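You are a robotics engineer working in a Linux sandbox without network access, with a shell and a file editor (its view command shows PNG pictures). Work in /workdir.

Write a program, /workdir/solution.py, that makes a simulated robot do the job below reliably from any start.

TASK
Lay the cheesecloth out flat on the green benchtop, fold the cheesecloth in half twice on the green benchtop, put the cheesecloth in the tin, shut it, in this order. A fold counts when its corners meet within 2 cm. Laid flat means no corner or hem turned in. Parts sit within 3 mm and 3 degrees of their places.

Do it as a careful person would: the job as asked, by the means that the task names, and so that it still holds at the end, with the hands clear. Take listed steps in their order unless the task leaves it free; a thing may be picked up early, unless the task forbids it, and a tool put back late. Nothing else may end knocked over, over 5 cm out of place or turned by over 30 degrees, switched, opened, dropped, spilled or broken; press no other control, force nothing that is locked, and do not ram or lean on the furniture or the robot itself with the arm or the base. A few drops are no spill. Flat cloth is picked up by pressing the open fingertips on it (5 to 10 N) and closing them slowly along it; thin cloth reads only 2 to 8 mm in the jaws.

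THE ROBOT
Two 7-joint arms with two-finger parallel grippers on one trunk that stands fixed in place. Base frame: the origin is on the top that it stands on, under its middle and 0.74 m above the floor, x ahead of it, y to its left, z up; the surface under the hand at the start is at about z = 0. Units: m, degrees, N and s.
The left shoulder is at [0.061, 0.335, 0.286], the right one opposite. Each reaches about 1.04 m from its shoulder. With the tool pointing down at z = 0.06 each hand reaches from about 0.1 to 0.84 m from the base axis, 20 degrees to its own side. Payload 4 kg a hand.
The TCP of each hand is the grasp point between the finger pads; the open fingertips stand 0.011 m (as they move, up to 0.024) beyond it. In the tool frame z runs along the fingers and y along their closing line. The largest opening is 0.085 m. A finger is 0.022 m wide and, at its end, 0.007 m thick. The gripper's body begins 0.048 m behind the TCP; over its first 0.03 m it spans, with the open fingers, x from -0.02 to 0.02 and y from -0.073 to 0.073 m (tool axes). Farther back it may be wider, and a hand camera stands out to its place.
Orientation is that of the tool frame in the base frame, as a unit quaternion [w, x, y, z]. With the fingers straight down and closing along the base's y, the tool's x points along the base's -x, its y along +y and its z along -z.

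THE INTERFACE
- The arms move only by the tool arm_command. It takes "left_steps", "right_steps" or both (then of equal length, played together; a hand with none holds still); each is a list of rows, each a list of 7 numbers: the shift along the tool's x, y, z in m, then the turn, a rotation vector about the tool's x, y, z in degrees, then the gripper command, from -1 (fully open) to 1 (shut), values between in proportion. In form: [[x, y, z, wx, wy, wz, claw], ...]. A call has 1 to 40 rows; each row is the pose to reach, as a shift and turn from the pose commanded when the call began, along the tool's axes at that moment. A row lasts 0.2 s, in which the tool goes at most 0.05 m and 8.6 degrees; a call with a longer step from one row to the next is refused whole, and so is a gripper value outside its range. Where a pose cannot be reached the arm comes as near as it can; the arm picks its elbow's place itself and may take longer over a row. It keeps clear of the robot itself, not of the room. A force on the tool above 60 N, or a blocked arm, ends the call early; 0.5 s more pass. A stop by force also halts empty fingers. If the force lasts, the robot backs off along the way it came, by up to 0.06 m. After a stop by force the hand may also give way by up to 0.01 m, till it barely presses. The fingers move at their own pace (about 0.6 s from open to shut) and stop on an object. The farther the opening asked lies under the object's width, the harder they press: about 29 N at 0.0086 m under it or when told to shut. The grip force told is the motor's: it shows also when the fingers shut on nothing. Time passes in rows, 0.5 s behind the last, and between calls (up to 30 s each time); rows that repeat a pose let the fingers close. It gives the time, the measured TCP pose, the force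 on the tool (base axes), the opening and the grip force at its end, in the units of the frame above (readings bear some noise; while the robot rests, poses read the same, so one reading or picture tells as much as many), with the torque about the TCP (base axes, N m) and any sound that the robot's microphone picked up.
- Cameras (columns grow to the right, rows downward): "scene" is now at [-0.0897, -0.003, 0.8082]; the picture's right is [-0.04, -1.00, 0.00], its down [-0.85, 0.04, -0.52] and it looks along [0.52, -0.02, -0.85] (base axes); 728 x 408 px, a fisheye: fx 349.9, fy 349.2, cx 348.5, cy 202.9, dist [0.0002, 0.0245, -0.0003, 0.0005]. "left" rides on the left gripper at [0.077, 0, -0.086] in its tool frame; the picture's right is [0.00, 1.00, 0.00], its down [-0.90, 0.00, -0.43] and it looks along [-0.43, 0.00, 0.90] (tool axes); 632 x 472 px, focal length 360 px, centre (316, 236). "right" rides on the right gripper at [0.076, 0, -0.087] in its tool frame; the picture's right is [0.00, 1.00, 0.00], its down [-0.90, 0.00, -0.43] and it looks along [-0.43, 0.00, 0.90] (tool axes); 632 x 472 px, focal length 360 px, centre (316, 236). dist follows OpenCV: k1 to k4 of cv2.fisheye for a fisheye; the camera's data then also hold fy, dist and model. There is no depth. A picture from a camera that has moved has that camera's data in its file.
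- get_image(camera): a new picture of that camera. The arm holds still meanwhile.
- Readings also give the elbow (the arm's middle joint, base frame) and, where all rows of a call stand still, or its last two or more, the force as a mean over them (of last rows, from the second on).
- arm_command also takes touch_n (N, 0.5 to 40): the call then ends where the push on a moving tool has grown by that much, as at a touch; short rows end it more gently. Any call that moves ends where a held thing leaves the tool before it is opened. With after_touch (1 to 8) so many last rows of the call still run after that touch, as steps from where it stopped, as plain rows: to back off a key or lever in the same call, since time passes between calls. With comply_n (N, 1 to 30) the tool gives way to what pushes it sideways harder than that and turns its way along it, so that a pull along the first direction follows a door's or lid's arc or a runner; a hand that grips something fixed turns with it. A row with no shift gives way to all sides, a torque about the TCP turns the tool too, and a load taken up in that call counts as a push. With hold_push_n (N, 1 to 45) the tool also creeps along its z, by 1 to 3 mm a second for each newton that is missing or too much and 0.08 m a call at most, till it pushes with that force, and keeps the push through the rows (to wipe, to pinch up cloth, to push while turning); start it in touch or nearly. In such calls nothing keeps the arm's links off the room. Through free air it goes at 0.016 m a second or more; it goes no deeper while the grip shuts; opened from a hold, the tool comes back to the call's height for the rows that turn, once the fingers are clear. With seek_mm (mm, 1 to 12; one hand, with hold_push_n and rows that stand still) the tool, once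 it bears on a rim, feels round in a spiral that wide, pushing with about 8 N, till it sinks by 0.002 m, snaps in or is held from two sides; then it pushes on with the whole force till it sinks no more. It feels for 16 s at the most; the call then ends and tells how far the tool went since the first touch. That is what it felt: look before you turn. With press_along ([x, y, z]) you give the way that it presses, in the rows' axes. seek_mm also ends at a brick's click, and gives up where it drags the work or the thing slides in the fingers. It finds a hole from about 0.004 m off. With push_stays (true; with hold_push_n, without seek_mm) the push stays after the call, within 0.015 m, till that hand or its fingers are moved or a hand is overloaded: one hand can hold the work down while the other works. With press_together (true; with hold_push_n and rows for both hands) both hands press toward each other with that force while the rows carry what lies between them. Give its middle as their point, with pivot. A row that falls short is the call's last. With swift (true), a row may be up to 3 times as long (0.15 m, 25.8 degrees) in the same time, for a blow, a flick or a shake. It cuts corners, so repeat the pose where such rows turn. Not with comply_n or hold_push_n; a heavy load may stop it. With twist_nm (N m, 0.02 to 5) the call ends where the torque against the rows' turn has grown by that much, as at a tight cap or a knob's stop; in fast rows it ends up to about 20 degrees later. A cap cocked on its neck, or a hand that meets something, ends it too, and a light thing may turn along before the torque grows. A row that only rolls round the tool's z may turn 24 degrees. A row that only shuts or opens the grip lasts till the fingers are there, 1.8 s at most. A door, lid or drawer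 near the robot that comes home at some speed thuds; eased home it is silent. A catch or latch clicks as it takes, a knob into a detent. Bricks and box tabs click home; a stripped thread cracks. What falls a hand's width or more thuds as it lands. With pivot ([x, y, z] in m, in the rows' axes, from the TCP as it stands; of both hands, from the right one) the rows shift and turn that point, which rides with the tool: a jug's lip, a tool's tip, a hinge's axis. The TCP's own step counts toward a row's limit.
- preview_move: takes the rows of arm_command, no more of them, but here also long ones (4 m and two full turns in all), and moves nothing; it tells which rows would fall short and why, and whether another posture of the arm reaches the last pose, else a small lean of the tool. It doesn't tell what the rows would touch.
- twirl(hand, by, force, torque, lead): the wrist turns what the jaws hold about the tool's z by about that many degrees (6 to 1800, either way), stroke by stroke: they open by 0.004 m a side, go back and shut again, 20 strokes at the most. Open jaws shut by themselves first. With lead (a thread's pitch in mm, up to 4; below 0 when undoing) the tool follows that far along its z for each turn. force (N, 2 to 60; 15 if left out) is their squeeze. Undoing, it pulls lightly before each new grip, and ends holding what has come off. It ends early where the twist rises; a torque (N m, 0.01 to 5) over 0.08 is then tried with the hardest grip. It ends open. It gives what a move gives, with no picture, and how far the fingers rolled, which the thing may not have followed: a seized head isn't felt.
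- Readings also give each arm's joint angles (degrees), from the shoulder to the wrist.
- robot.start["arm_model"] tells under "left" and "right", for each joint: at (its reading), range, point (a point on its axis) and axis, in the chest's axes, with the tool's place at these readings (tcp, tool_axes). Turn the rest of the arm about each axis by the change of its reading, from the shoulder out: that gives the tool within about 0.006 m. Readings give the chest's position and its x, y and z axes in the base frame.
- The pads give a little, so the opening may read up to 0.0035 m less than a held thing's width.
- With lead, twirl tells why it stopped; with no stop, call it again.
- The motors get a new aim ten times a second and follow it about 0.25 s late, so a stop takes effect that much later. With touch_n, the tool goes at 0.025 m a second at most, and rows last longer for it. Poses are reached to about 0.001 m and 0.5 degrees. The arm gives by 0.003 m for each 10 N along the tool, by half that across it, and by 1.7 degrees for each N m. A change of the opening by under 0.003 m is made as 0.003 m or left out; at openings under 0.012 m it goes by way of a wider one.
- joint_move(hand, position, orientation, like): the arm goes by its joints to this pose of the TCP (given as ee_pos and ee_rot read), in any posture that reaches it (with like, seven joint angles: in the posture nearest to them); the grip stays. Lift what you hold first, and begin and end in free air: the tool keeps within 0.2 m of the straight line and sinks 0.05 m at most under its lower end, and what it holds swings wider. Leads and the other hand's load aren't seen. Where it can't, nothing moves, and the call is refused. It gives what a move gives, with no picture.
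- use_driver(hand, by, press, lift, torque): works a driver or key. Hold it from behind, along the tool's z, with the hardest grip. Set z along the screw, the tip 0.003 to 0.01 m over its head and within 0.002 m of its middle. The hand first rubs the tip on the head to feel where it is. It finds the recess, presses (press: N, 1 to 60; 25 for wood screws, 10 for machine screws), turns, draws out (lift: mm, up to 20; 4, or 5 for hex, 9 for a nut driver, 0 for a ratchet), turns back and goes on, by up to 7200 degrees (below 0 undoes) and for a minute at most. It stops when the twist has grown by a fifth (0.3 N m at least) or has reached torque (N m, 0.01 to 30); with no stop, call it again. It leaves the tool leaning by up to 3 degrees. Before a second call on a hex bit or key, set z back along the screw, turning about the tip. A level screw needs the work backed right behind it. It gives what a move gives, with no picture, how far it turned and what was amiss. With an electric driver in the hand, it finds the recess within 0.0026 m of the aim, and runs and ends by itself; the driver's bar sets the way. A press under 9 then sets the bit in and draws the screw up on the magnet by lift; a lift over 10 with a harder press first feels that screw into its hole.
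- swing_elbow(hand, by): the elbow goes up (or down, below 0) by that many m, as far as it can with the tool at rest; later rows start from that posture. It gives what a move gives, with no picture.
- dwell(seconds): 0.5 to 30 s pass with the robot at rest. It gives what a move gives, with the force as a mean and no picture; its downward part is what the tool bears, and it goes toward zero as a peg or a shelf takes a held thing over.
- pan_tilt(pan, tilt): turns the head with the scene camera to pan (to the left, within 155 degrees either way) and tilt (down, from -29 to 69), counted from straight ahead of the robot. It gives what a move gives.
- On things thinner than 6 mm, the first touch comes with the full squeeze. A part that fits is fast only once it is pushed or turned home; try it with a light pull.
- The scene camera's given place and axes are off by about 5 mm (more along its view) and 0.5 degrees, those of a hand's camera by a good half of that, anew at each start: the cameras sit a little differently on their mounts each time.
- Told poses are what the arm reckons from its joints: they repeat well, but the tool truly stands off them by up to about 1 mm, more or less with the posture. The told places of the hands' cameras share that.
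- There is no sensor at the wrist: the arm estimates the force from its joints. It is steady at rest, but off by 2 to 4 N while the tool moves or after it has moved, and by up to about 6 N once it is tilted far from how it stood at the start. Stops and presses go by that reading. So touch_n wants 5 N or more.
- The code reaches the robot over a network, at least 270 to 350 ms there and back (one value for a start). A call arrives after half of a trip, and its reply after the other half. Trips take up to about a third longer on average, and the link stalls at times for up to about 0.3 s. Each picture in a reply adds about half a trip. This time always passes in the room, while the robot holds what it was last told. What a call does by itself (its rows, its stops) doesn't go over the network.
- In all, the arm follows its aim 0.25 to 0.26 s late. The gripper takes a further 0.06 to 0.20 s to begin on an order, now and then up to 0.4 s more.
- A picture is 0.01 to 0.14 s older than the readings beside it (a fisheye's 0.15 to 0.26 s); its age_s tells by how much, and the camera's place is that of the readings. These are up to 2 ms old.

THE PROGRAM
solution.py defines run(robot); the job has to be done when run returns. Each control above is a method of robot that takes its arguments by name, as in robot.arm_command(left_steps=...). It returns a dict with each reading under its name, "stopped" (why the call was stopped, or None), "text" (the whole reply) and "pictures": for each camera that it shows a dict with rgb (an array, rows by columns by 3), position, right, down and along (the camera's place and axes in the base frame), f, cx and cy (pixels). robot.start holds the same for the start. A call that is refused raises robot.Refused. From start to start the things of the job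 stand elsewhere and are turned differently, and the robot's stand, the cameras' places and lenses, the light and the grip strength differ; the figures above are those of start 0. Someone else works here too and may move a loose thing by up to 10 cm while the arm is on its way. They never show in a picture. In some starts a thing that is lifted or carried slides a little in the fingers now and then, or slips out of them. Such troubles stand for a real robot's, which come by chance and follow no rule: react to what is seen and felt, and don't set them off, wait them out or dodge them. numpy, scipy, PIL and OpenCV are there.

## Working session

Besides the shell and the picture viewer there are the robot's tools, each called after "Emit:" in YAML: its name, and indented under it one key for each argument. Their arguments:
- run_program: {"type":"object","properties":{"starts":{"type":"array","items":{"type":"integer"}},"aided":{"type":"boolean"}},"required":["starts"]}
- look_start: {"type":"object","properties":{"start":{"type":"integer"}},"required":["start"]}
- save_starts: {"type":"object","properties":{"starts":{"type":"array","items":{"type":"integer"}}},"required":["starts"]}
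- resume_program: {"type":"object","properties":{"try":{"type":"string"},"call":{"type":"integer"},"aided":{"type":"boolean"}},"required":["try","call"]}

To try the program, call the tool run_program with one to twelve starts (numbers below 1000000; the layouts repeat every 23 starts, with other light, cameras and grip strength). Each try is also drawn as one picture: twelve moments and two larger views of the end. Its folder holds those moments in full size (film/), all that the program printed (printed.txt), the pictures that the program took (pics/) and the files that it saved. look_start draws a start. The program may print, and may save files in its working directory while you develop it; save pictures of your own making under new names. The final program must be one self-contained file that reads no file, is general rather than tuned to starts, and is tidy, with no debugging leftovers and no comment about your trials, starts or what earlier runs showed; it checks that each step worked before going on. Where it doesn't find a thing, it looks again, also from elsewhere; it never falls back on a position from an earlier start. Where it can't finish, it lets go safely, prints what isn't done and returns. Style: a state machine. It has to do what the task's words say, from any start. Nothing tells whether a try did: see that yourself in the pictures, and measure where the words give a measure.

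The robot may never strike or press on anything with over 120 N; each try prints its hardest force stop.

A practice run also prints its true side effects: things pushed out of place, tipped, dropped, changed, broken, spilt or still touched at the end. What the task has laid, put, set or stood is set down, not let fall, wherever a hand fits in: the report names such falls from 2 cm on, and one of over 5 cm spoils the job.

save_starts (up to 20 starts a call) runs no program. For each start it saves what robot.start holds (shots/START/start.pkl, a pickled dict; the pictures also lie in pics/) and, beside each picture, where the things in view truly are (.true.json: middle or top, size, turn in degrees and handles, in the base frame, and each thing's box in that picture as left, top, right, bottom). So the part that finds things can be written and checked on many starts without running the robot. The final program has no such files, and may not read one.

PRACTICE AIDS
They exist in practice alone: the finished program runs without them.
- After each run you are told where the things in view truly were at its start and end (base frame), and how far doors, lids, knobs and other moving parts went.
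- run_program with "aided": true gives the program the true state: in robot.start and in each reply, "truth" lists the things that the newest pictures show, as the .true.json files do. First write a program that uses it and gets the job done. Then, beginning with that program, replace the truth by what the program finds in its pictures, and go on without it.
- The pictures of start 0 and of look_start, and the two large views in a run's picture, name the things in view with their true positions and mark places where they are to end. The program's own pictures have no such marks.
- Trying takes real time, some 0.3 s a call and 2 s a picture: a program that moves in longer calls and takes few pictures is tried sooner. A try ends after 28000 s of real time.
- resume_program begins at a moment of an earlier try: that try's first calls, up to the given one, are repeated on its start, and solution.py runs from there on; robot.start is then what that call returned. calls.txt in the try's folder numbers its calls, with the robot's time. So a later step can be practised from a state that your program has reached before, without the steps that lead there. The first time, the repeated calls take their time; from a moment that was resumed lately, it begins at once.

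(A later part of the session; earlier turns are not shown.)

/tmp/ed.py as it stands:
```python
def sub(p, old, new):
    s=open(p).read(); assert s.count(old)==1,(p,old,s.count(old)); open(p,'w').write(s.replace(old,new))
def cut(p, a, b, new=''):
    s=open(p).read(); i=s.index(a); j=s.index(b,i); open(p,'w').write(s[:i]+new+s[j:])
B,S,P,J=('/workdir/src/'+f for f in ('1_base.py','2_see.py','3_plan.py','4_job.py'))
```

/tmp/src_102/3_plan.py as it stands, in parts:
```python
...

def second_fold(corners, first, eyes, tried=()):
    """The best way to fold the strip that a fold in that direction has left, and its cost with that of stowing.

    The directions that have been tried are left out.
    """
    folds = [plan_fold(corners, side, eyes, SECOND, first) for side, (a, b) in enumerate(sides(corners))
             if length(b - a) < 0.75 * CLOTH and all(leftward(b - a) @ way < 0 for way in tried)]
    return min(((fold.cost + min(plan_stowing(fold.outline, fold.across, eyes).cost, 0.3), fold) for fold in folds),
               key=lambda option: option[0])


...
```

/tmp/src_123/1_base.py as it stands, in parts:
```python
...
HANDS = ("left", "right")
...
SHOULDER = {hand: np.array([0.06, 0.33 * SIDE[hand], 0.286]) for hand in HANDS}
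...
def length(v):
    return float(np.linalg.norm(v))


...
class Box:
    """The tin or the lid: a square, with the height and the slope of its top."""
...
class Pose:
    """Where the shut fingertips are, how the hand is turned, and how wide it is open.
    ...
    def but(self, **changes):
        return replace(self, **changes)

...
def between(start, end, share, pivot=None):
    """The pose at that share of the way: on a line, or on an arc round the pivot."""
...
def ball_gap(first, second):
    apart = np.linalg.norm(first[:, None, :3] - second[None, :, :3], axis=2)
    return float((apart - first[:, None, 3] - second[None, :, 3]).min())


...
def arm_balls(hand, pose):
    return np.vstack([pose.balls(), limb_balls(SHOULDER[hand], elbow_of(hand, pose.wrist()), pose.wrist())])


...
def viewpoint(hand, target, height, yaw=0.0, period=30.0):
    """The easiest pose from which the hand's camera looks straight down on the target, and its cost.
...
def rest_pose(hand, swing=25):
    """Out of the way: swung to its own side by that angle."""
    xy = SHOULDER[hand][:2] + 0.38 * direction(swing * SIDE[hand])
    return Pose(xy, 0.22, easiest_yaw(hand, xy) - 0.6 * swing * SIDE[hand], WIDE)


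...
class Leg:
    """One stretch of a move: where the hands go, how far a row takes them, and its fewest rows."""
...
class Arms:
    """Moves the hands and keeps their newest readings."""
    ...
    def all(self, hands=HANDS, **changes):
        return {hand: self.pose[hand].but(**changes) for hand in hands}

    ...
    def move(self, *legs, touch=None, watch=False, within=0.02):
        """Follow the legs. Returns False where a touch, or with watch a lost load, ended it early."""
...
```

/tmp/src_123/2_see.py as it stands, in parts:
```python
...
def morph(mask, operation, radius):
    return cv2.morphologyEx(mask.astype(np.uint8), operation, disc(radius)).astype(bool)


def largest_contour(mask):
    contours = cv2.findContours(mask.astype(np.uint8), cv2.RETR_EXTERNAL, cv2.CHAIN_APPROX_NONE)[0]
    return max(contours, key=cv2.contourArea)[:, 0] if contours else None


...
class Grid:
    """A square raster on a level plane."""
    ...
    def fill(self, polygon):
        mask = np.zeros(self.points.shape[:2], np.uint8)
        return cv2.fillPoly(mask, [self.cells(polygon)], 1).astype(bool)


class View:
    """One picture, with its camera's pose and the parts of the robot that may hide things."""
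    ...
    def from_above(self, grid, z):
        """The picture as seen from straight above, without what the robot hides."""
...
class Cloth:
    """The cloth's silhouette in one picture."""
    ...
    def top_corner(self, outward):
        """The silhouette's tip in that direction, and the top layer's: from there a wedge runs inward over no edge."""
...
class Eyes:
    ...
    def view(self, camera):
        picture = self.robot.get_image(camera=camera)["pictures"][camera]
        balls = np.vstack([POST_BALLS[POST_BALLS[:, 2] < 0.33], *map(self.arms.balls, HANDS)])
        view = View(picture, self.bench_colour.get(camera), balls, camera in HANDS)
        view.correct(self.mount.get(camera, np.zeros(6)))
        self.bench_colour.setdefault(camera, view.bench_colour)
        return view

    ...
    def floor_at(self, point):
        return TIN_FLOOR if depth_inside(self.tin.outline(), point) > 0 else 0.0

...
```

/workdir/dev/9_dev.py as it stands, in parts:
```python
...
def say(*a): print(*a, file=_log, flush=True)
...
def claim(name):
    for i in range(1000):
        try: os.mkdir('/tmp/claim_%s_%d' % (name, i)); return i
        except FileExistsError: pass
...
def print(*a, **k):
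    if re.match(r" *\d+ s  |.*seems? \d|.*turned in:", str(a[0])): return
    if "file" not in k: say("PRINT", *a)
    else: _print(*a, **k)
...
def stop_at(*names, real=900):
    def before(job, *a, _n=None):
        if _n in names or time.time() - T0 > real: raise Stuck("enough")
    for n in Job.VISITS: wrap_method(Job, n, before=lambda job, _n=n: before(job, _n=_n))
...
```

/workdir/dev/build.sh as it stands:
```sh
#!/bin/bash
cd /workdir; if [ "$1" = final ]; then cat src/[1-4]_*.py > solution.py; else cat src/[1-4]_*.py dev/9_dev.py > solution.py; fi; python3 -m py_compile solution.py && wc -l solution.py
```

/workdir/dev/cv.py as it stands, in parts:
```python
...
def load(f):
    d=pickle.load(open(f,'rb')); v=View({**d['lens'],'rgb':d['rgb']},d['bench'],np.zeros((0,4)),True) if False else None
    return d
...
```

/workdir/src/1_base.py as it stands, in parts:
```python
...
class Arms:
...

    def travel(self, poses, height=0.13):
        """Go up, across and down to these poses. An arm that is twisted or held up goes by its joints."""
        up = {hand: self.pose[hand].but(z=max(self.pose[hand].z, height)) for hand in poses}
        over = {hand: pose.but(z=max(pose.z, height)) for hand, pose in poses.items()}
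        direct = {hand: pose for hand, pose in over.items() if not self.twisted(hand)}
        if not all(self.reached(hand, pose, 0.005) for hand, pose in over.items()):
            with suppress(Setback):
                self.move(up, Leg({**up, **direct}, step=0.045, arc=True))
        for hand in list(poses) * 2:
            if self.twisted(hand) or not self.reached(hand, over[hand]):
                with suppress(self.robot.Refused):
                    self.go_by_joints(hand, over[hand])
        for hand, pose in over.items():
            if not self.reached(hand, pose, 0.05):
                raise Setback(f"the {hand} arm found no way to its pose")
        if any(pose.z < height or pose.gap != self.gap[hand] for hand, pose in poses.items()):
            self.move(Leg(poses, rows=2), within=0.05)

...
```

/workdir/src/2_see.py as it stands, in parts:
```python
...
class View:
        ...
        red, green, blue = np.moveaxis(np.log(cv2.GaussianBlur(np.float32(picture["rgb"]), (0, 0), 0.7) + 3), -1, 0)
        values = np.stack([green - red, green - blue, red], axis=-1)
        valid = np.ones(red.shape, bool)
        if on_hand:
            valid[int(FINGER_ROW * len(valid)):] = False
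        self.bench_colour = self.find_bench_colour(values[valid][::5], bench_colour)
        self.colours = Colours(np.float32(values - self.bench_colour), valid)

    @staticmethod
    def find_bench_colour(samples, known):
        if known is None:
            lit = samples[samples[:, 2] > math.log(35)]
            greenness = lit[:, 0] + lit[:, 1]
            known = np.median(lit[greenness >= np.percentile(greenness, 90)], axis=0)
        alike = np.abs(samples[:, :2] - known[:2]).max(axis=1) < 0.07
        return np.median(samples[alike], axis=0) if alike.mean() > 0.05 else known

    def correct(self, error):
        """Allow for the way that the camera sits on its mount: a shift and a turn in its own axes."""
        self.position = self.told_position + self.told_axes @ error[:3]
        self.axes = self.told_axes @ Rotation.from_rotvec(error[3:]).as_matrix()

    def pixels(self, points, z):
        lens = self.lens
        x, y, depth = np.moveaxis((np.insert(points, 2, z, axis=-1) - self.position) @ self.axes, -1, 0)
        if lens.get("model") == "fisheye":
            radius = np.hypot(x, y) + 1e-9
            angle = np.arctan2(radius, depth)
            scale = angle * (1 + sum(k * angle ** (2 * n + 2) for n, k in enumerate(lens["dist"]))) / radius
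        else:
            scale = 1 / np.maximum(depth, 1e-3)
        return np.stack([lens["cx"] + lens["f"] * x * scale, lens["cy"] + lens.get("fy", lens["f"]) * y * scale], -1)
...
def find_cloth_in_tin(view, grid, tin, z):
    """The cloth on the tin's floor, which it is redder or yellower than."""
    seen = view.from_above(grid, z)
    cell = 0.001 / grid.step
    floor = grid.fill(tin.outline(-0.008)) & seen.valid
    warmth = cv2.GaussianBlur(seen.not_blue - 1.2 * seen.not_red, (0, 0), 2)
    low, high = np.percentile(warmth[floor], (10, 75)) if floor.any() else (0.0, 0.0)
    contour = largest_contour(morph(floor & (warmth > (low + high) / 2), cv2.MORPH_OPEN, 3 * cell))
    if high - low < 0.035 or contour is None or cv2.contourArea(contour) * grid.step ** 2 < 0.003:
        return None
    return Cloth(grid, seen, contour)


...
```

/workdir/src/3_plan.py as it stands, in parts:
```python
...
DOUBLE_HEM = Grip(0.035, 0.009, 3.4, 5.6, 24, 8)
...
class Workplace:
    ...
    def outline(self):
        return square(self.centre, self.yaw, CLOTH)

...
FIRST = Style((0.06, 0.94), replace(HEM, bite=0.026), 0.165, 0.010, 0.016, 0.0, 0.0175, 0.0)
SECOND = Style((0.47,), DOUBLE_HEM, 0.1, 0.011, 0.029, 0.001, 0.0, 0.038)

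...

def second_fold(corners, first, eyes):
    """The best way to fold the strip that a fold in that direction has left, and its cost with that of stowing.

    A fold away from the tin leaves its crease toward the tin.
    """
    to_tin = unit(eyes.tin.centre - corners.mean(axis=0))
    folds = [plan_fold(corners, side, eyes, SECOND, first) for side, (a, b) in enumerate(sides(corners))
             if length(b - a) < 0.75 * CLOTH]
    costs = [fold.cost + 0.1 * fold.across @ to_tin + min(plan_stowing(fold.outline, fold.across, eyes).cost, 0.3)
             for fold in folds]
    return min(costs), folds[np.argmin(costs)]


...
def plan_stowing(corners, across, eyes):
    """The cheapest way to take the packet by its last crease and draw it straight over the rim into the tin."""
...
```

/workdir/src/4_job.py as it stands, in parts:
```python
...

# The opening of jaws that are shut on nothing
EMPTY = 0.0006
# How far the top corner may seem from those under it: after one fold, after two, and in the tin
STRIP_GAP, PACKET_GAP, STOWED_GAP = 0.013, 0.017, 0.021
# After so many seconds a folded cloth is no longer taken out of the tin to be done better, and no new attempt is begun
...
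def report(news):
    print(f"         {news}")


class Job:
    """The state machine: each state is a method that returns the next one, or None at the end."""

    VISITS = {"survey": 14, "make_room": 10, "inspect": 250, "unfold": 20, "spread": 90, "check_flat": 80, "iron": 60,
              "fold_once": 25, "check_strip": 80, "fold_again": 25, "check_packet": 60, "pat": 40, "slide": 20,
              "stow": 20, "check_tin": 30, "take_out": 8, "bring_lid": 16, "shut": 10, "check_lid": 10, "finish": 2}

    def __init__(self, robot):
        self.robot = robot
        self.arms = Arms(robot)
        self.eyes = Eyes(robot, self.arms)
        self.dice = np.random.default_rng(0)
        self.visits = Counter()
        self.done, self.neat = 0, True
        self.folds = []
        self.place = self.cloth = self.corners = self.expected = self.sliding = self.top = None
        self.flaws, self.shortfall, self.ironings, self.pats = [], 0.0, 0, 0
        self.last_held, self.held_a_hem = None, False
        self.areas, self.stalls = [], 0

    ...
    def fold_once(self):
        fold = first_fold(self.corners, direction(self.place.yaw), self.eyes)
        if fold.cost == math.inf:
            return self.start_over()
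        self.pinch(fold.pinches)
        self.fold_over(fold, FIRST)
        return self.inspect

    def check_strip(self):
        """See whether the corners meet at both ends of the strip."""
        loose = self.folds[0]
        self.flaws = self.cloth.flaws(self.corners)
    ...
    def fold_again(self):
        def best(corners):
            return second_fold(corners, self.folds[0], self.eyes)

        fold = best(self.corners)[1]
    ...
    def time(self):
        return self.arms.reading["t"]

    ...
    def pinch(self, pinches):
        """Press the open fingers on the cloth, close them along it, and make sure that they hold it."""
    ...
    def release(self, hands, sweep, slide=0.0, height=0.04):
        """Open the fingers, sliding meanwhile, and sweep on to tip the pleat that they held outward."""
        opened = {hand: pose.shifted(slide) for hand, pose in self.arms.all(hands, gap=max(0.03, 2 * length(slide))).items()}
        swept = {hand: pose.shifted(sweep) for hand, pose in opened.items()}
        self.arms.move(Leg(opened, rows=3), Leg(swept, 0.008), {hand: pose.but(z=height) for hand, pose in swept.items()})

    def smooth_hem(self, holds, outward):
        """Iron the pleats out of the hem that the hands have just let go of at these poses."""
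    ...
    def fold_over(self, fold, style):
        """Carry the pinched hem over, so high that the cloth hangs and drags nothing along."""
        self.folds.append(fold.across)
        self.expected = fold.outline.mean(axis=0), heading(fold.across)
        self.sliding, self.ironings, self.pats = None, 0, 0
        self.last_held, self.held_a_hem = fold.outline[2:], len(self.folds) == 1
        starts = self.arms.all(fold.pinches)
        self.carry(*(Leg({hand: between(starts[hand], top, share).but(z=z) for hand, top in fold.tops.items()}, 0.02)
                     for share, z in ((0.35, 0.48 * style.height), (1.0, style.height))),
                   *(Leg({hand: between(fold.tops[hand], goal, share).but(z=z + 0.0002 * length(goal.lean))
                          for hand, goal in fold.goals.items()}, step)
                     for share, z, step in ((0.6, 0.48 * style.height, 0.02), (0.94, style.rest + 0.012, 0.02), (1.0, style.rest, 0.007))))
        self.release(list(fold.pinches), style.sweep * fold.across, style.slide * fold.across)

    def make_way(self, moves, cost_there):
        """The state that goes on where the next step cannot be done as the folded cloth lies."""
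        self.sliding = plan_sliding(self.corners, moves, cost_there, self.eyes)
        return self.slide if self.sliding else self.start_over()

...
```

```bash
cd /workdir; sed -n 1,50p src/2_see.py; cat > dev/tin_t.py <<'E'
import sys,pickle,glob,numpy as np,cv2
src=''.join(open('/workdir/src/%s.py'%n).read() for n in ('1_base','2_see','3_plan','4_job')); exec(src)
def old(view, grid, tin, z, dark=None):
    seen = view.from_above(grid, z)
    cell = 0.001 / grid.step
    floor = grid.fill(tin.outline(-0.008)) & seen.valid
    warmth = cv2.GaussianBlur(seen.not_blue - 1.2 * seen.not_red, (0, 0), 2)
    low, high = np.percentile(warmth[floor], (10, 75)) if floor.any() else (0.0, 0.0)
    warm = floor & (warmth > (low + high) / 2)
    if dark: warm &= seen.light > np.percentile(seen.light[warm], 75) - dark
    contour = largest_contour(morph(warm, cv2.MORPH_OPEN, 3 * cell))
    return Cloth(grid, seen, contour)
R=[]
for f in sorted(glob.glob('/workdir/runs/1[012]*/k*.pkl')):
    d=pickle.load(open(f,'rb'))
    if 'found' not in d or d['found']['level']<0.01 or not d['truth']: continue
    v=View({**d['lens'],'rgb':d['rgb']},d['bench'],np.array([[0,0,-1,0.01]]),True); v.position,v.axes=d['position'],d['axes']; out=-d['inward']; tin=Box(**d['tin'])
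    t=np.array(d['truth']['own_corners']); D=t[:,None]-t[None]; row=[]
    for dark in (None,0.4,0.3,0.22):
        c=old(v,Grid(d['corner']-0.05*out,0.13,0.0005),tin,0.011,dark); tip,top=c.top_corner(out); row.append((int(1000*np.linalg.norm(t[:,:2]-tip,axis=1).min()),int(1000*length(tip-top))))
    print(f[14:],'back',d['back'],'K%d'%(1000*np.linalg.norm(D[...,:2],axis=2).max()),row)
E
python3 dev/tin_t.py 2>&1 | tail -50
```

```text
# ---------------------------------------------------------------- pictures

def disc(radius):
    size = 2 * int(round(radius)) + 1
    return cv2.getStructuringElement(cv2.MORPH_ELLIPSE, (size, size))


def morph(mask, operation, radius):
    return cv2.morphologyEx(mask.astype(np.uint8), operation, disc(radius)).astype(bool)


def largest_contour(mask):
    contours = cv2.findContours(mask.astype(np.uint8), cv2.RETR_EXTERNAL, cv2.CHAIN_APPROX_NONE)[0]
    return max(contours, key=cv2.contourArea)[:, 0] if contours else None


class Colours:
    """What each pixel shows, from its log(G/R), log(G/B) and log(R) relative to the benchtop's."""

    def __init__(self, values, valid):
        self.values, self.valid = values, valid
        self.not_red, self.not_blue, self.light = np.moveaxis(values, -1, 0)
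        bright = self.light > 0.62
        self.green = valid & ~bright & (self.not_red > -0.15) & (self.not_blue > -0.14)
        self.blue = valid & ~self.green & (self.not_blue - 0.6 * self.not_red < -0.11) & (self.not_red > -0.34)
        self.warm = valid & ~self.blue & (bright | (self.not_red < -0.17))
        self.pale = self.warm & (self.light > 0.25)


class Grid:
    """A square raster on a level plane."""

    def __init__(self, centre, reach, step):
        self.step, self.origin = step, np.asarray(centre) - reach
        ticks = np.arange(0, 2 * reach, step)
        self.points = np.stack(np.meshgrid(ticks, ticks), axis=-1) + self.origin

    def world(self, cells):
        return self.origin + np.asarray(cells, float) * self.step

    def cells(self, points):
        return np.round((np.asarray(points) - self.origin) / self.step).astype(np.int32)

    def fill(self, polygon):
        mask = np.zeros(self.points.shape[:2], np.uint8)
        return cv2.fillPoly(mask, [self.cells(polygon)], 1).astype(bool)


103_start333/k063.pkl back 0.008 K14 [(1, 14), (1, 13), (2, 13), (10, 13)]
103_start333/k067.pkl back 0.12 K14 [(2, 6), (2, 6), (2, 7), (3, 0)]
103_start333/k077.pkl back 0.008 K13 [(1, 13), (2, 11), (1, 14), (14, 15)]
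103_start333/k081.pkl back 0.12 K13 [(2, 7), (2, 6), (2, 7), (3, 0)]
104_start379/k125.pkl back 0.008 K15 [(1, 13), (1, 13), (1, 15), (11, 0)]
104_start379/k129.pkl back 0.12 K15 [(0, 4), (0, 4), (0, 6), (0, 6)]
104_start379/k138.pkl back 0.008 K15 [(0, 12), (1, 13), (1, 14), (7, 0)]
104_start379/k142.pkl back 0.12 K15 [(0, 4), (0, 3), (0, 2), (0, 3)]
104_start379/k318.pkl back 0.008 K11 [(23, 23), (1, 2), (8, 0), (14, 0)]
104_start383/k317.pkl back 0.008 K15 [(0, 3), (0, 3), (1, 10), (9, 0)]
104_start383/k320.pkl back 0.12 K15 [(1, 0), (1, 0), (1, 0), (1, 1)]
104_start385/k230.pkl back 0.008 K22 [(0, 17), (0, 18), (2, 18), (3, 0)]
104_start385/k234.pkl back 0.12 K22 [(0, 18), (0, 18), (0, 18), (2, 0)]
104_start389/k129.pkl back 0.008 K19 [(0, 16), (1, 16), (1, 15), (1, 4)]
104_start389/k132.pkl back 0.12 K19 [(4, 3), (4, 3), (4, 2), (4, 2)]
104_start389/k236.pkl back 0.008 K22 [(0, 18), (0, 17), (0, 17), (1, 0)]
104_start389/k240.pkl back 0.12 K22 [(1, 19), (1, 19), (1, 19), (2, 19)]
104_start389/k366.pkl back 0.008 K21 [(1, 17), (1, 16), (1, 18), (2, 0)]
104_start389/k369.pkl back 0.12 K21 [(0, 15), (0, 15), (0, 16), (0, 16)]
104_start389/k378.pkl back 0.008 K21 [(1, 16), (2, 15), (2, 17), (2, 18)]
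104_start389/k382.pkl back 0.12 K21 [(0, 16), (0, 16), (0, 16), (0, 17)]
124_start438/k124.pkl back 0.008 K19 [(2, 4), (2, 0), (14, 0), (20, 0)]
124_start438/k127.pkl back 0.12 K19 [(2, 0), (1, 0), (1, 0), (1, 0)]
124_start439/k119.pkl back 0.008 K17 [(0, 3), (0, 3), (2, 0), (2, 0)]
124_start439/k122.pkl back 0.12 K17 [(1, 4), (2, 1), (0, 0), (0, 1)]
124_start445/k120.pkl back 0.008 K12 [(3, 3), (3, 4), (3, 3), (4, 0)]
124_start445/k123.pkl back 0.12 K12 [(2, 2), (3, 3), (3, 3), (3, 3)]
124_start449/k127.pkl back 0.008 K16 [(1, 5), (1, 5), (0, 0), (6, 0)]
124_start449/k131.pkl back 0.12 K16 [(1, 0), (1, 0), (1, 0), (1, 0)]
124_start450/k137.pkl back 0.008 K23 [(0, 21), (9, 0), (11, 0), (13, 0)]
124_start451/k115.pkl back 0.008 K16 [(31, 36), (1, 0), (3, 0), (2, 0)]
124_start458/k294.pkl back 0.008 K20 [(0, 14), (0, 13), (0, 13), (1, 0)]
124_start458/k297.pkl back 0.12 K20 [(1, 15), (1, 15), (1, 15), (1, 15)]
```

```bash
cd /workdir; python3 - <<'E'
s=open('dev/tin_t.py').read()
s=s.replace("seen.not_blue - 1.2 * seen.not_red, (0, 0), 2)","seen.not_blue - 1.2 * seen.not_red + dark * np.minimum(seen.light - np.median(seen.light[floor]), 0), (0, 0), 2)").replace("    if dark: warm &= seen.light > np.percentile(seen.light[warm], 75) - dark\n","").replace("(None,0.4,0.3,0.22)","(0,0.04,0.08,0.12,0.2)")
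open('dev/tin_t.py','w').write(s)
E
python3 dev/tin_t.py 2>&1 | grep "back 0.008"
```

```text
103_start333/k063.pkl back 0.008 K14 [(1, 14), (1, 13), (2, 13), (2, 12), (2, 12)]
103_start333/k077.pkl back 0.008 K13 [(1, 13), (1, 12), (1, 12), (2, 11), (2, 11)]
104_start379/k125.pkl back 0.008 K15 [(1, 13), (1, 13), (1, 12), (1, 13), (2, 13)]
104_start379/k138.pkl back 0.008 K15 [(0, 12), (0, 12), (1, 12), (1, 12), (1, 12)]
104_start379/k318.pkl back 0.008 K11 [(23, 23), (0, 3), (1, 2), (1, 3), (2, 4)]
104_start383/k317.pkl back 0.008 K15 [(0, 3), (1, 2), (0, 3), (0, 2), (1, 1)]
104_start385/k230.pkl back 0.008 K22 [(0, 17), (0, 19), (0, 18), (0, 18), (1, 18)]
104_start389/k129.pkl back 0.008 K19 [(0, 16), (1, 16), (1, 15), (1, 16), (1, 16)]
104_start389/k236.pkl back 0.008 K22 [(0, 18), (0, 17), (1, 17), (1, 17), (1, 16)]
104_start389/k366.pkl back 0.008 K21 [(1, 17), (1, 17), (2, 16), (2, 16), (2, 16)]
104_start389/k378.pkl back 0.008 K21 [(1, 16), (1, 15), (1, 15), (2, 15), (2, 15)]
124_start438/k124.pkl back 0.008 K19 [(2, 4), (1, 3), (1, 3), (2, 3), (2, 0)]
124_start439/k119.pkl back 0.008 K17 [(0, 3), (0, 3), (1, 3), (0, 2), (1, 2)]
124_start445/k120.pkl back 0.008 K12 [(3, 3), (4, 3), (4, 3), (4, 5), (3, 4)]
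124_start449/k127.pkl back 0.008 K16 [(1, 5), (1, 5), (1, 5), (2, 5), (2, 5)]
124_start450/k137.pkl back 0.008 K23 [(0, 21), (1, 21), (1, 22), (2, 21), (2, 21)]
124_start451/k115.pkl back 0.008 K16 [(31, 36), (1, 5), (1, 5), (2, 4), (3, 3)]
124_start458/k294.pkl back 0.008 K20 [(0, 14), (0, 13), (1, 13), (1, 12), (1, 11)]
```

```bash
cd /workdir; python3 - <<'E'
exec(open('/tmp/ed.py').read())
sub(S,'''    """The cloth on the tin's floor, which it is redder or yellower than."""
''','''    """The cloth on the tin's floor, which it is redder or yellower than; shade alone makes the tin a little so."""
''')
sub(S,'''    warmth = cv2.GaussianBlur(seen.not_blue - 1.2 * seen.not_red, (0, 0), 2)
    low, high = np.percentile(warmth[floor], (10, 75)) if floor.any() else (0.0, 0.0)
''','''    if not floor.any():
        return None
    shade = np.maximum(np.median(seen.light[floor]) - seen.light, 0)
    warmth = cv2.GaussianBlur(seen.not_blue - 1.2 * seen.not_red - 0.08 * shade, (0, 0), 2)
    low, high = np.percentile(warmth[floor], (10, 75))
''')
sub(P,"0.1, 0.011, 0.029, 0.001, 0.0, 0.038)","0.1, 0.011, 0.033, 0.001, 0.0, 0.038)")
sub(J,"0.013, 0.017, 0.021","0.013, 0.017, 0.018")
sub(B,'''                self.move(up, Leg({**up, **direct}, step=0.045, arc=True))
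''','''                self.move(up, *(Leg(part, step=0.045, arc=True) for part in self.in_turn({**self.pose, **up}, direct)))
''')
sub(B,'''    def travel(self, poses''','''    @staticmethod
    def in_turn(starts, goals):
        """The goals as one move, or as one for each hand where the arms would otherwise come too near each other."""
        def room(parts):
            now, least = starts, 0.05
            for part in parts:
                then = {**now, **part}
                for share in np.linspace(0.1, 1, 10):
                    balls = [arm_balls(hand, between(now[hand], then[hand], share, SHOULDER[hand][:2])) for hand in HANDS]
                    least = min(least, round(ball_gap(*balls), 3))
                now = then
            return least

        return max([[goals], *([{hand: goals[hand]} for hand in order] for order in itertools.permutations(goals))], key=room)

    def travel(self, poses''')
sub(P,'''def second_fold(corners, first, eyes):
    """The best way to fold the strip that a fold in that direction has left, and its cost with that of stowing.

    A fold away from the tin leaves its crease toward the tin.
    """''','''def second_fold(corners, first, eyes, tried=()):
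    """The best way to fold the strip that a fold in that direction has left, and its cost with that of stowing.

    A fold away from the tin leaves its crease toward the tin. Directions that have been tried cost extra.
    """''')
sub(P,'''    costs = [fold.cost + 0.1 * fold.across @ to_tin + min(plan_stowing(fold.outline, fold.across, eyes).cost, 0.3)
             for fold in folds]
''','''    costs = [fold.cost + 0.1 * fold.across @ to_tin + min(plan_stowing(fold.outline, fold.across, eyes).cost, 0.3)
             + 1.5 * sum(fold.across @ way > 0 for way in tried) for fold in folds]
''')
sub(J,'''            return second_fold(corners, self.folds[0], self.eyes)
''','''            return second_fold(corners, self.folds[0], self.eyes, self.tried)
''')
sub(J,'''        self.pinch(fold.pinches)
        self.fold_over(fold, SECOND)
''','''        self.pinch(fold.pinches)
        if min(map(self.arms.opening, fold.pinches)) < TWO_LAYERS and len(self.tried) < 3:
            report("the fingers hold the upper layer alone")
            self.put_back(fold)
        else:
            self.fold_over(fold, SECOND)
''')
sub(J,'''    def make_way(self''','''    def put_back(self, fold):
        """Lay the pinched hem down where it was, and iron it."""
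        self.tried.append(fold.across)
        self.arms.move({hand: self.arms.pose[hand].but(xy=pinch.anchor, z=0.008) for hand, pinch in fold.pinches.items()})
        holds = self.arms.all(fold.pinches)
        self.release(list(holds), -0.022 * fold.across)
        self.smooth_hem(holds, -fold.across)

    def make_way(self''')
sub(J,"self.sliding, self.ironings, self.pats = None, 0, 0","self.sliding, self.ironings, self.pats, self.tried = None, 0, 0, []")
sub(J,'''        self.folds = []
        self.place =''','''        self.folds, self.tried = [], []
        self.place =''')
sub(J,'''# The opening of jaws that are shut on nothing
EMPTY = 0.0006
''','''# The opening of jaws that are shut on nothing, and the least that a pleat of two layers gives
EMPTY, TWO_LAYERS = 0.0006, 0.0036
''')
sub(J,'"fold_again": 25','"fold_again": 50')
E
cat > dev/f1w.py <<'E'
import glob,json,sys,numpy as np,re
def tr(l): return np.array(json.loads(l[l.index('{"own'):])['own_corners'])
rows=[]
for run in sys.argv[1].split(','):
  for d in sorted(glob.glob('/workdir/runs/%s_start*'%run)):
    L=open(d+'/log.txt').read().split('\n'); cyc=0
    for i,l in enumerate(L):
        if l.startswith('  SHAPE') and 'sides' in l: sd=eval(re.search(r'sides (\[.*?\])',l).group(1)); bl=eval(re.search(r'blunt (\[.*?\])',l).group(1)); c=np.array(eval(re.search(r'corners (\[\[.*\]\])',l).group(1)))
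        if l.startswith('  TRUE') and 'own' in l: t=tr(l)
        if l.startswith('STATE fold_once'): cyc+=1; flat=(np.round(1000*np.array(sd)).astype(int).tolist(),np.round(1000*np.array(bl)).astype(int).tolist(),[int(1000*np.linalg.norm(t[:,:2]-q,axis=1).min()) for q in c]); new=True
        if l.startswith('STATE check_strip') and cyc and new:
            new=False; out=[]
            for k in range(4):
                if sd[k]<0.25:
                    a,b=c[k],c[(k+1)%4]; p=t[np.argsort(np.linalg.norm(t[:,:2]-(a+b)/2,axis=1))[:2]]; p=p[np.argsort(p[:,2])]
                    u=(a-b)/np.linalg.norm(a-b); u*=np.sign(u@(p[0,:2]-(a+b)/2)); e=(a+b)/2-c.mean(0); e/=np.linalg.norm(e); D=p[1]-p[0]
                    out.append('w%d (%3d %3d %2d)'%(1000*sd[k],1000*D[:2]@u,1000*D[:2]@e,1000*D[2]))
            print(d[-12:],cyc,*out,'| flat',*flat)
E
python3 dev/f1w.py 104,117,124 | sort -k2,2n -s
```

```text
104_start374 1 w177 (  5  -1  1) w176 ( -2   0  2) | flat [356, 354, 352, 358] [5, 2, 5, 1] [2, 6, 3, 1]
104_start379 1 w177 (  2  -1  1) w178 (  0   1  1) | flat [354, 352, 358, 349] [1, 4, 4, 3] [2, 5, 5, 4]
104_start382 1 w181 (  9   2  1) w176 (-14 -15 13) | flat [356, 354, 358, 352] [3, 3, 4, 8] [2, 6, 3, 8]
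104_start383 1 w177 (  2   1  2) w178 (  0  -2  9) | flat [359, 349, 353, 350] [3, 5, 1, 2] [0, 5, 4, 3]
104_start384 1 w176 (  4   1  6) w176 ( -3   0  3) | flat [348, 355, 348, 344] [5, 1, 0, 5] [5, 4, 5, 7]
104_start385 1 w175 ( -1   6  2) w180 (  2   3  5) | flat [358, 350, 358, 355] [5, 4, 2, 2] [5, 7, 6, 6]
104_start386 1 w175 ( -4   4 11) w174 (  0   3  2) | flat [352, 348, 355, 348] [2, 7, 1, 3] [3, 6, 4, 5]
104_start389 1 w175 (  2  -2  1) w165 ( 10 -14  2) | flat [346, 350, 349, 346] [3, 3, 1, 9] [1, 2, 4, 8]
104_start390 1 w175 (  3  -4  1) w174 (  0   6  2) | flat [352, 354, 343, 348] [3, 3, 0, 3] [6, 3, 1, 4]
117_start391 1 w178 (  0   1  2) w181 (  5   1  1) | flat [359, 358, 356, 351] [4, 2, 4, 2] [6, 6, 9, 7]
117_start392 1 w178 ( -2  -3  2) w180 (  5   2  2) | flat [357, 355, 357, 355] [4, 5, 4, 1] [4, 6, 8, 5]
117_start393 1 w175 (  0  -1  5) w175 ( 12   9 13) | flat [353, 353, 347, 353] [0, 4, 1, 9] [1, 8, 1, 14]
117_start394 1 w175 ( -5   6  8) w176 (  0   0  5) | flat [350, 353, 349, 352] [8, 1, 2, 3] [8, 4, 2, 0]
117_start395 1 w166 (-12 -13 13) w181 ( 10  -2  2) | flat [353, 356, 356, 356] [4, 0, 3, 1] [6, 0, 2, 1]
117_start396 1 w180 ( 10  -4  0) w178 ( -4   9  1) | flat [355, 359, 351, 357] [3, 2, 0, 5] [5, 4, 4, 7]
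117_start398 1 w177 (  5  -1  2) w179 (  6  -3  1) | flat [357, 353, 359, 360] [3, 1, 7, 6] [4, 5, 17, 8]
117_start399 1 w178 ( -4  -2  2) w177 (  0   2  7) | flat [355, 356, 352, 356] [1, 3, 1, 3] [1, 6, 1, 2]
117_start401 1 w176 (  3  -2 11) w176 ( -2  -5 16) | flat [349, 353, 354, 351] [2, 2, 7, 2] [5, 4, 10, 5]
117_start409 1 w179 ( -7   0  1) w176 (  0   0  2) | flat [350, 355, 359, 351] [1, 2, 3, 3] [1, 5, 5, 6]
117_start411 1 w178 ( -5   1  2) w181 (  2   3  1) | flat [358, 355, 358, 352] [5, 1, 7, 2] [4, 2, 15, 5]
117_start413 1 w175 (  0   3  1) w176 (  1  -2  2) | flat [352, 355, 352, 356] [3, 4, 1, 4] [1, 4, 2, 2]
124_start437 1 w178 (  0  -4  2) w180 (  0   6  1) | flat [351, 356, 358, 354] [7, 2, 3, 4] [5, 1, 7, 6]
124_start438 1 w178 (  3   0  2) w179 (  1   0  1) | flat [356, 353, 359, 352] [2, 4, 2, 1] [1, 5, 7, 3]
124_start439 1 w177 (  2  -1  1) w176 ( -7   9  2) | flat [353, 354, 354, 354] [3, 3, 1, 4] [4, 1, 3, 8]
124_start440 1 w179 ( -4 -15 12) w179 (  0   9  1) | flat [358, 358, 356, 341] [1, 3, 3, 2] [11, 5, 8, 6]
124_start442 1 w176 (  5  -1  1) w182 (  4   2  2) | flat [353, 355, 352, 355] [4, 2, 1, 2] [4, 3, 4, 4]
124_start444 1 w181 (  3   0  6) w169 ( -4   2  1) | flat [356, 354, 354, 351] [4, 4, 1, 1] [1, 8, 6, 6]
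124_start445 1 w173 ( -6   3  3) w174 (  4  -6  0) | flat [352, 357, 350, 350] [2, 2, 3, 1] [2, 5, 6, 3]
124_start447 1 w178 ( -3 -10  8) w182 ( 14   0  0) | flat [353, 355, 362, 363] [2, 6, 3, 6] [6, 18, 7, 8]
124_start449 1 w179 (  1   2  2) w180 (  3  -2  1) | flat [356, 357, 361, 349] [1, 6, 1, 2] [1, 6, 6, 5]
124_start450 1 w179 ( -4  -1  2) w177 (  0   3  1) | flat [358, 350, 354, 355] [2, 4, 2, 3] [1, 3, 3, 7]
124_start451 1 w180 ( -7   3  2) w176 (  3  -2  1) | flat [349, 355, 359, 347] [0, 6, 1, 1] [2, 7, 5, 5]
124_start458 1 w177 (  2   0  3) w175 (  0   0  2) | flat [348, 355, 349, 354] [2, 1, 2, 1] [5, 3, 7, 4]
104_start374 2 w178 ( -8   1  5) w179 (  0  -2  8) | flat [347, 353, 353, 350] [2, 4, 1, 3] [0, 3, 4, 1]
104_start379 2 w181 (  3  -9  8) w180 (  1   4  0) | flat [360, 354, 356, 359] [6, 0, 1, 1] [16, 3, 2, 1]
104_start382 2 w179 (  5  -4  1) w179 (  6   0  3) | flat [346, 353, 351, 349] [1, 4, 3, 4] [1, 8, 2, 7]
104_start383 2 w176 (  0   2  1) w175 (  0   2  2) | flat [353, 353, 352, 354] [1, 2, 3, 6] [1, 7, 7, 6]
104_start384 2 w176 (-12 -14  2) w178 (  3   0  8) | flat [352, 349, 355, 355] [4, 4, 7, 6] [5, 5, 16, 8]
104_start385 2 w181 (  7  -1  1) w176 (-19 -11 19) | flat [355, 350, 350, 356] [4, 1, 7, 1] [4, 4, 8, 2]
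104_start386 2 w171 (  7  -5  6) w174 (-17  -5 13) | flat [350, 348, 351, 351] [3, 1, 4, 5] [3, 1, 5, 4]
104_start388 2 w180 ( 12   0  1) w179 (  0  -2  0) | flat [353, 356, 354, 361] [5, 2, 5, 2] [5, 6, 13, 5]
104_start389 2 w176 (  1   1 11) w177 (  1   0  2) | flat [346, 352, 354, 350] [2, 7, 2, 3] [0, 6, 2, 3]
117_start391 2 w180 (  1  -1  5) w183 (  8   0  1) | flat [351, 356, 356, 359] [3, 4, 4, 5] [3, 4, 9, 5]
117_start394 2 w178 ( -3   2  1) w176 (  0  -4  6) | flat [347, 354, 354, 353] [1, 1, 4, 5] [1, 5, 6, 4]
117_start395 2 w181 ( -1 -17 18) w176 (  0   3  4) | flat [357, 353, 351, 352] [3, 2, 6, 2] [5, 5, 7, 4]
117_start396 2 w167 (  2  -5 16) w178 ( -3   1  1) | flat [358, 346, 356, 352] [2, 4, 1, 4] [5, 3, 4, 5]
117_start401 2 w181 (-19   4  4) w171 ( 10  -3  0) | flat [354, 351, 352, 358] [8, 1, 5, 1] [11, 6, 7, 2]
124_start437 2 w165 (  3  -7 14) w179 ( -2  -5  9) | flat [354, 341, 350, 348] [2, 4, 4, 0] [2, 4, 7, 3]
124_start440 2 w181 ( 11  -6  5) w180 ( -9  -6 14) | flat [358, 359, 358, 357] [0, 2, 1, 1] [2, 4, 1, 6]
124_start444 2 w175 (  0 -15 18) w184 ( 20  -5  4) | flat [356, 350, 348, 354] [6, 2, 2, 4] [5, 5, 8, 5]
124_start447 2 w182 ( -1 -10  3) w177 ( -9 -18 16) | flat [357, 357, 358, 358] [4, 2, 5, 7] [8, 4, 5, 10]
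124_start450 2 w177 (  4  -1  1) w182 ( 16  -2  2) | flat [352, 351, 351, 355] [7, 2, 1, 0] [9, 4, 6, 2]
124_start451 2 w165 (-27  -4 14) w163 (-23  -6  2) | flat [359, 356, 355, 358] [2, 0, 3, 2] [6, 0, 5, 5]
124_start458 2 w172 ( -1  -2 14) w179 (  0   2  2) | flat [353, 348, 351, 354] [5, 0, 4, 2] [7, 2, 6, 4]
104_start374 3 w179 (  8   2  1) w177 (  6  -5  0) | flat [353, 353, 354, 352] [4, 5, 0, 6] [2, 6, 2, 10]
104_start382 3 w174 (  5 -15  8) w170 (  3  -8 24) | flat [350, 352, 354, 349] [1, 1, 7, 0] [2, 2, 8, 0]
104_start383 3 w177 ( -1   5  1) w181 ( -5   3  1) | flat [356, 355, 357, 352] [2, 3, 2, 1] [3, 2, 7, 5]
104_start385 3 w180 (  7   9  1) w175 (-23   1  9) | flat [350, 350, 351, 350] [4, 3, 2, 4] [8, 4, 6, 4]
104_start389 3 w177 ( -2   0  3) w173 (  1  -2  2) | flat [352, 352, 348, 355] [3, 3, 4, 2] [3, 8, 6, 2]
124_start437 3 w175 (-15   6  6) w179 ( 17   6  7) | flat [346, 344, 344, 355] [9, 3, 5, 0] [15, 6, 8, 2]
104_start382 4 w178 ( -2  -1  2) w175 (  0  -9  2) | flat [346, 352, 352, 342] [1, 1, 5, 1] [4, 1, 13, 1]
```

```bash
cd /workdir; cat > dev/variant.py <<'E'
stop_at(real=1500)
_k = claim("batchC")
_fold_again = Job.fold_again
def fold_again(job):
    weak = _k % 2 == 0 and job.visits["fold_again"] == 1
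    SECOND.grip = replace(DOUBLE_HEM, push=7, rock=0.0, tilt=0.0, margin=0.002, rows=4) if weak else DOUBLE_HEM
    if weak: say("PRINT forced")
    return _fold_again(job)
fold_again.__name__ = "fold_again"; Job.fold_again = fold_again
_judge = Job.judge_corner
def judge_corner(job, limit):
    r = _judge(job, limit)
    if r == "meets" and job.eyes.floor_at(job.top) and time.time() - T0 < 850: say("PRINT GOOD"); return "apart"
    return r
Job.judge_corner = judge_corner
_in_turn = Arms.in_turn
def in_turn(starts, goals):
    r = _in_turn(starts, goals)
    if len(r) > 1: say("PRINT inturn")
    return r
Arms.in_turn = staticmethod(in_turn)
E
sed -i 's/    if "file" not in k: say("PRINT", \*a)/    if "file" not in k: say("PRINT", *[str(x).strip() for x in a])/' dev/9_dev.py; bash dev/build.sh; cat > /tmp/t2.py <<'E'
import time
src=''.join(open('/workdir/src/%s.py'%n).read() for n in ('1_base','2_see','3_plan','4_job')); exec(src)
st={'left':viewpoint('left',np.array([0.34,-0.04]),0.6,0,180)[1],'right':rest_pose('right')}
g={'left':Pose(np.array([0.527,0.075]),0.13,-186,0.037,(8,2)),'right':Pose(np.array([0.216,0.096]),0.13,-165,0.037,(-8,1))}
t=time.time(); print([list(p) for p in Arms.in_turn(st,g)],time.time()-t); print(Arms.in_turn(st,{}), [list(p) for p in Arms.in_turn(g,st)], [list(p) for p in Arms.in_turn(st,{'left':rest_pose('left')})])
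E
python3 /tmp/t2.py
```

```text
2285 solution.py
[['left'], ['right']] 0.020273208618164062
[{}] [['right'], ['left']] [['left']]
```

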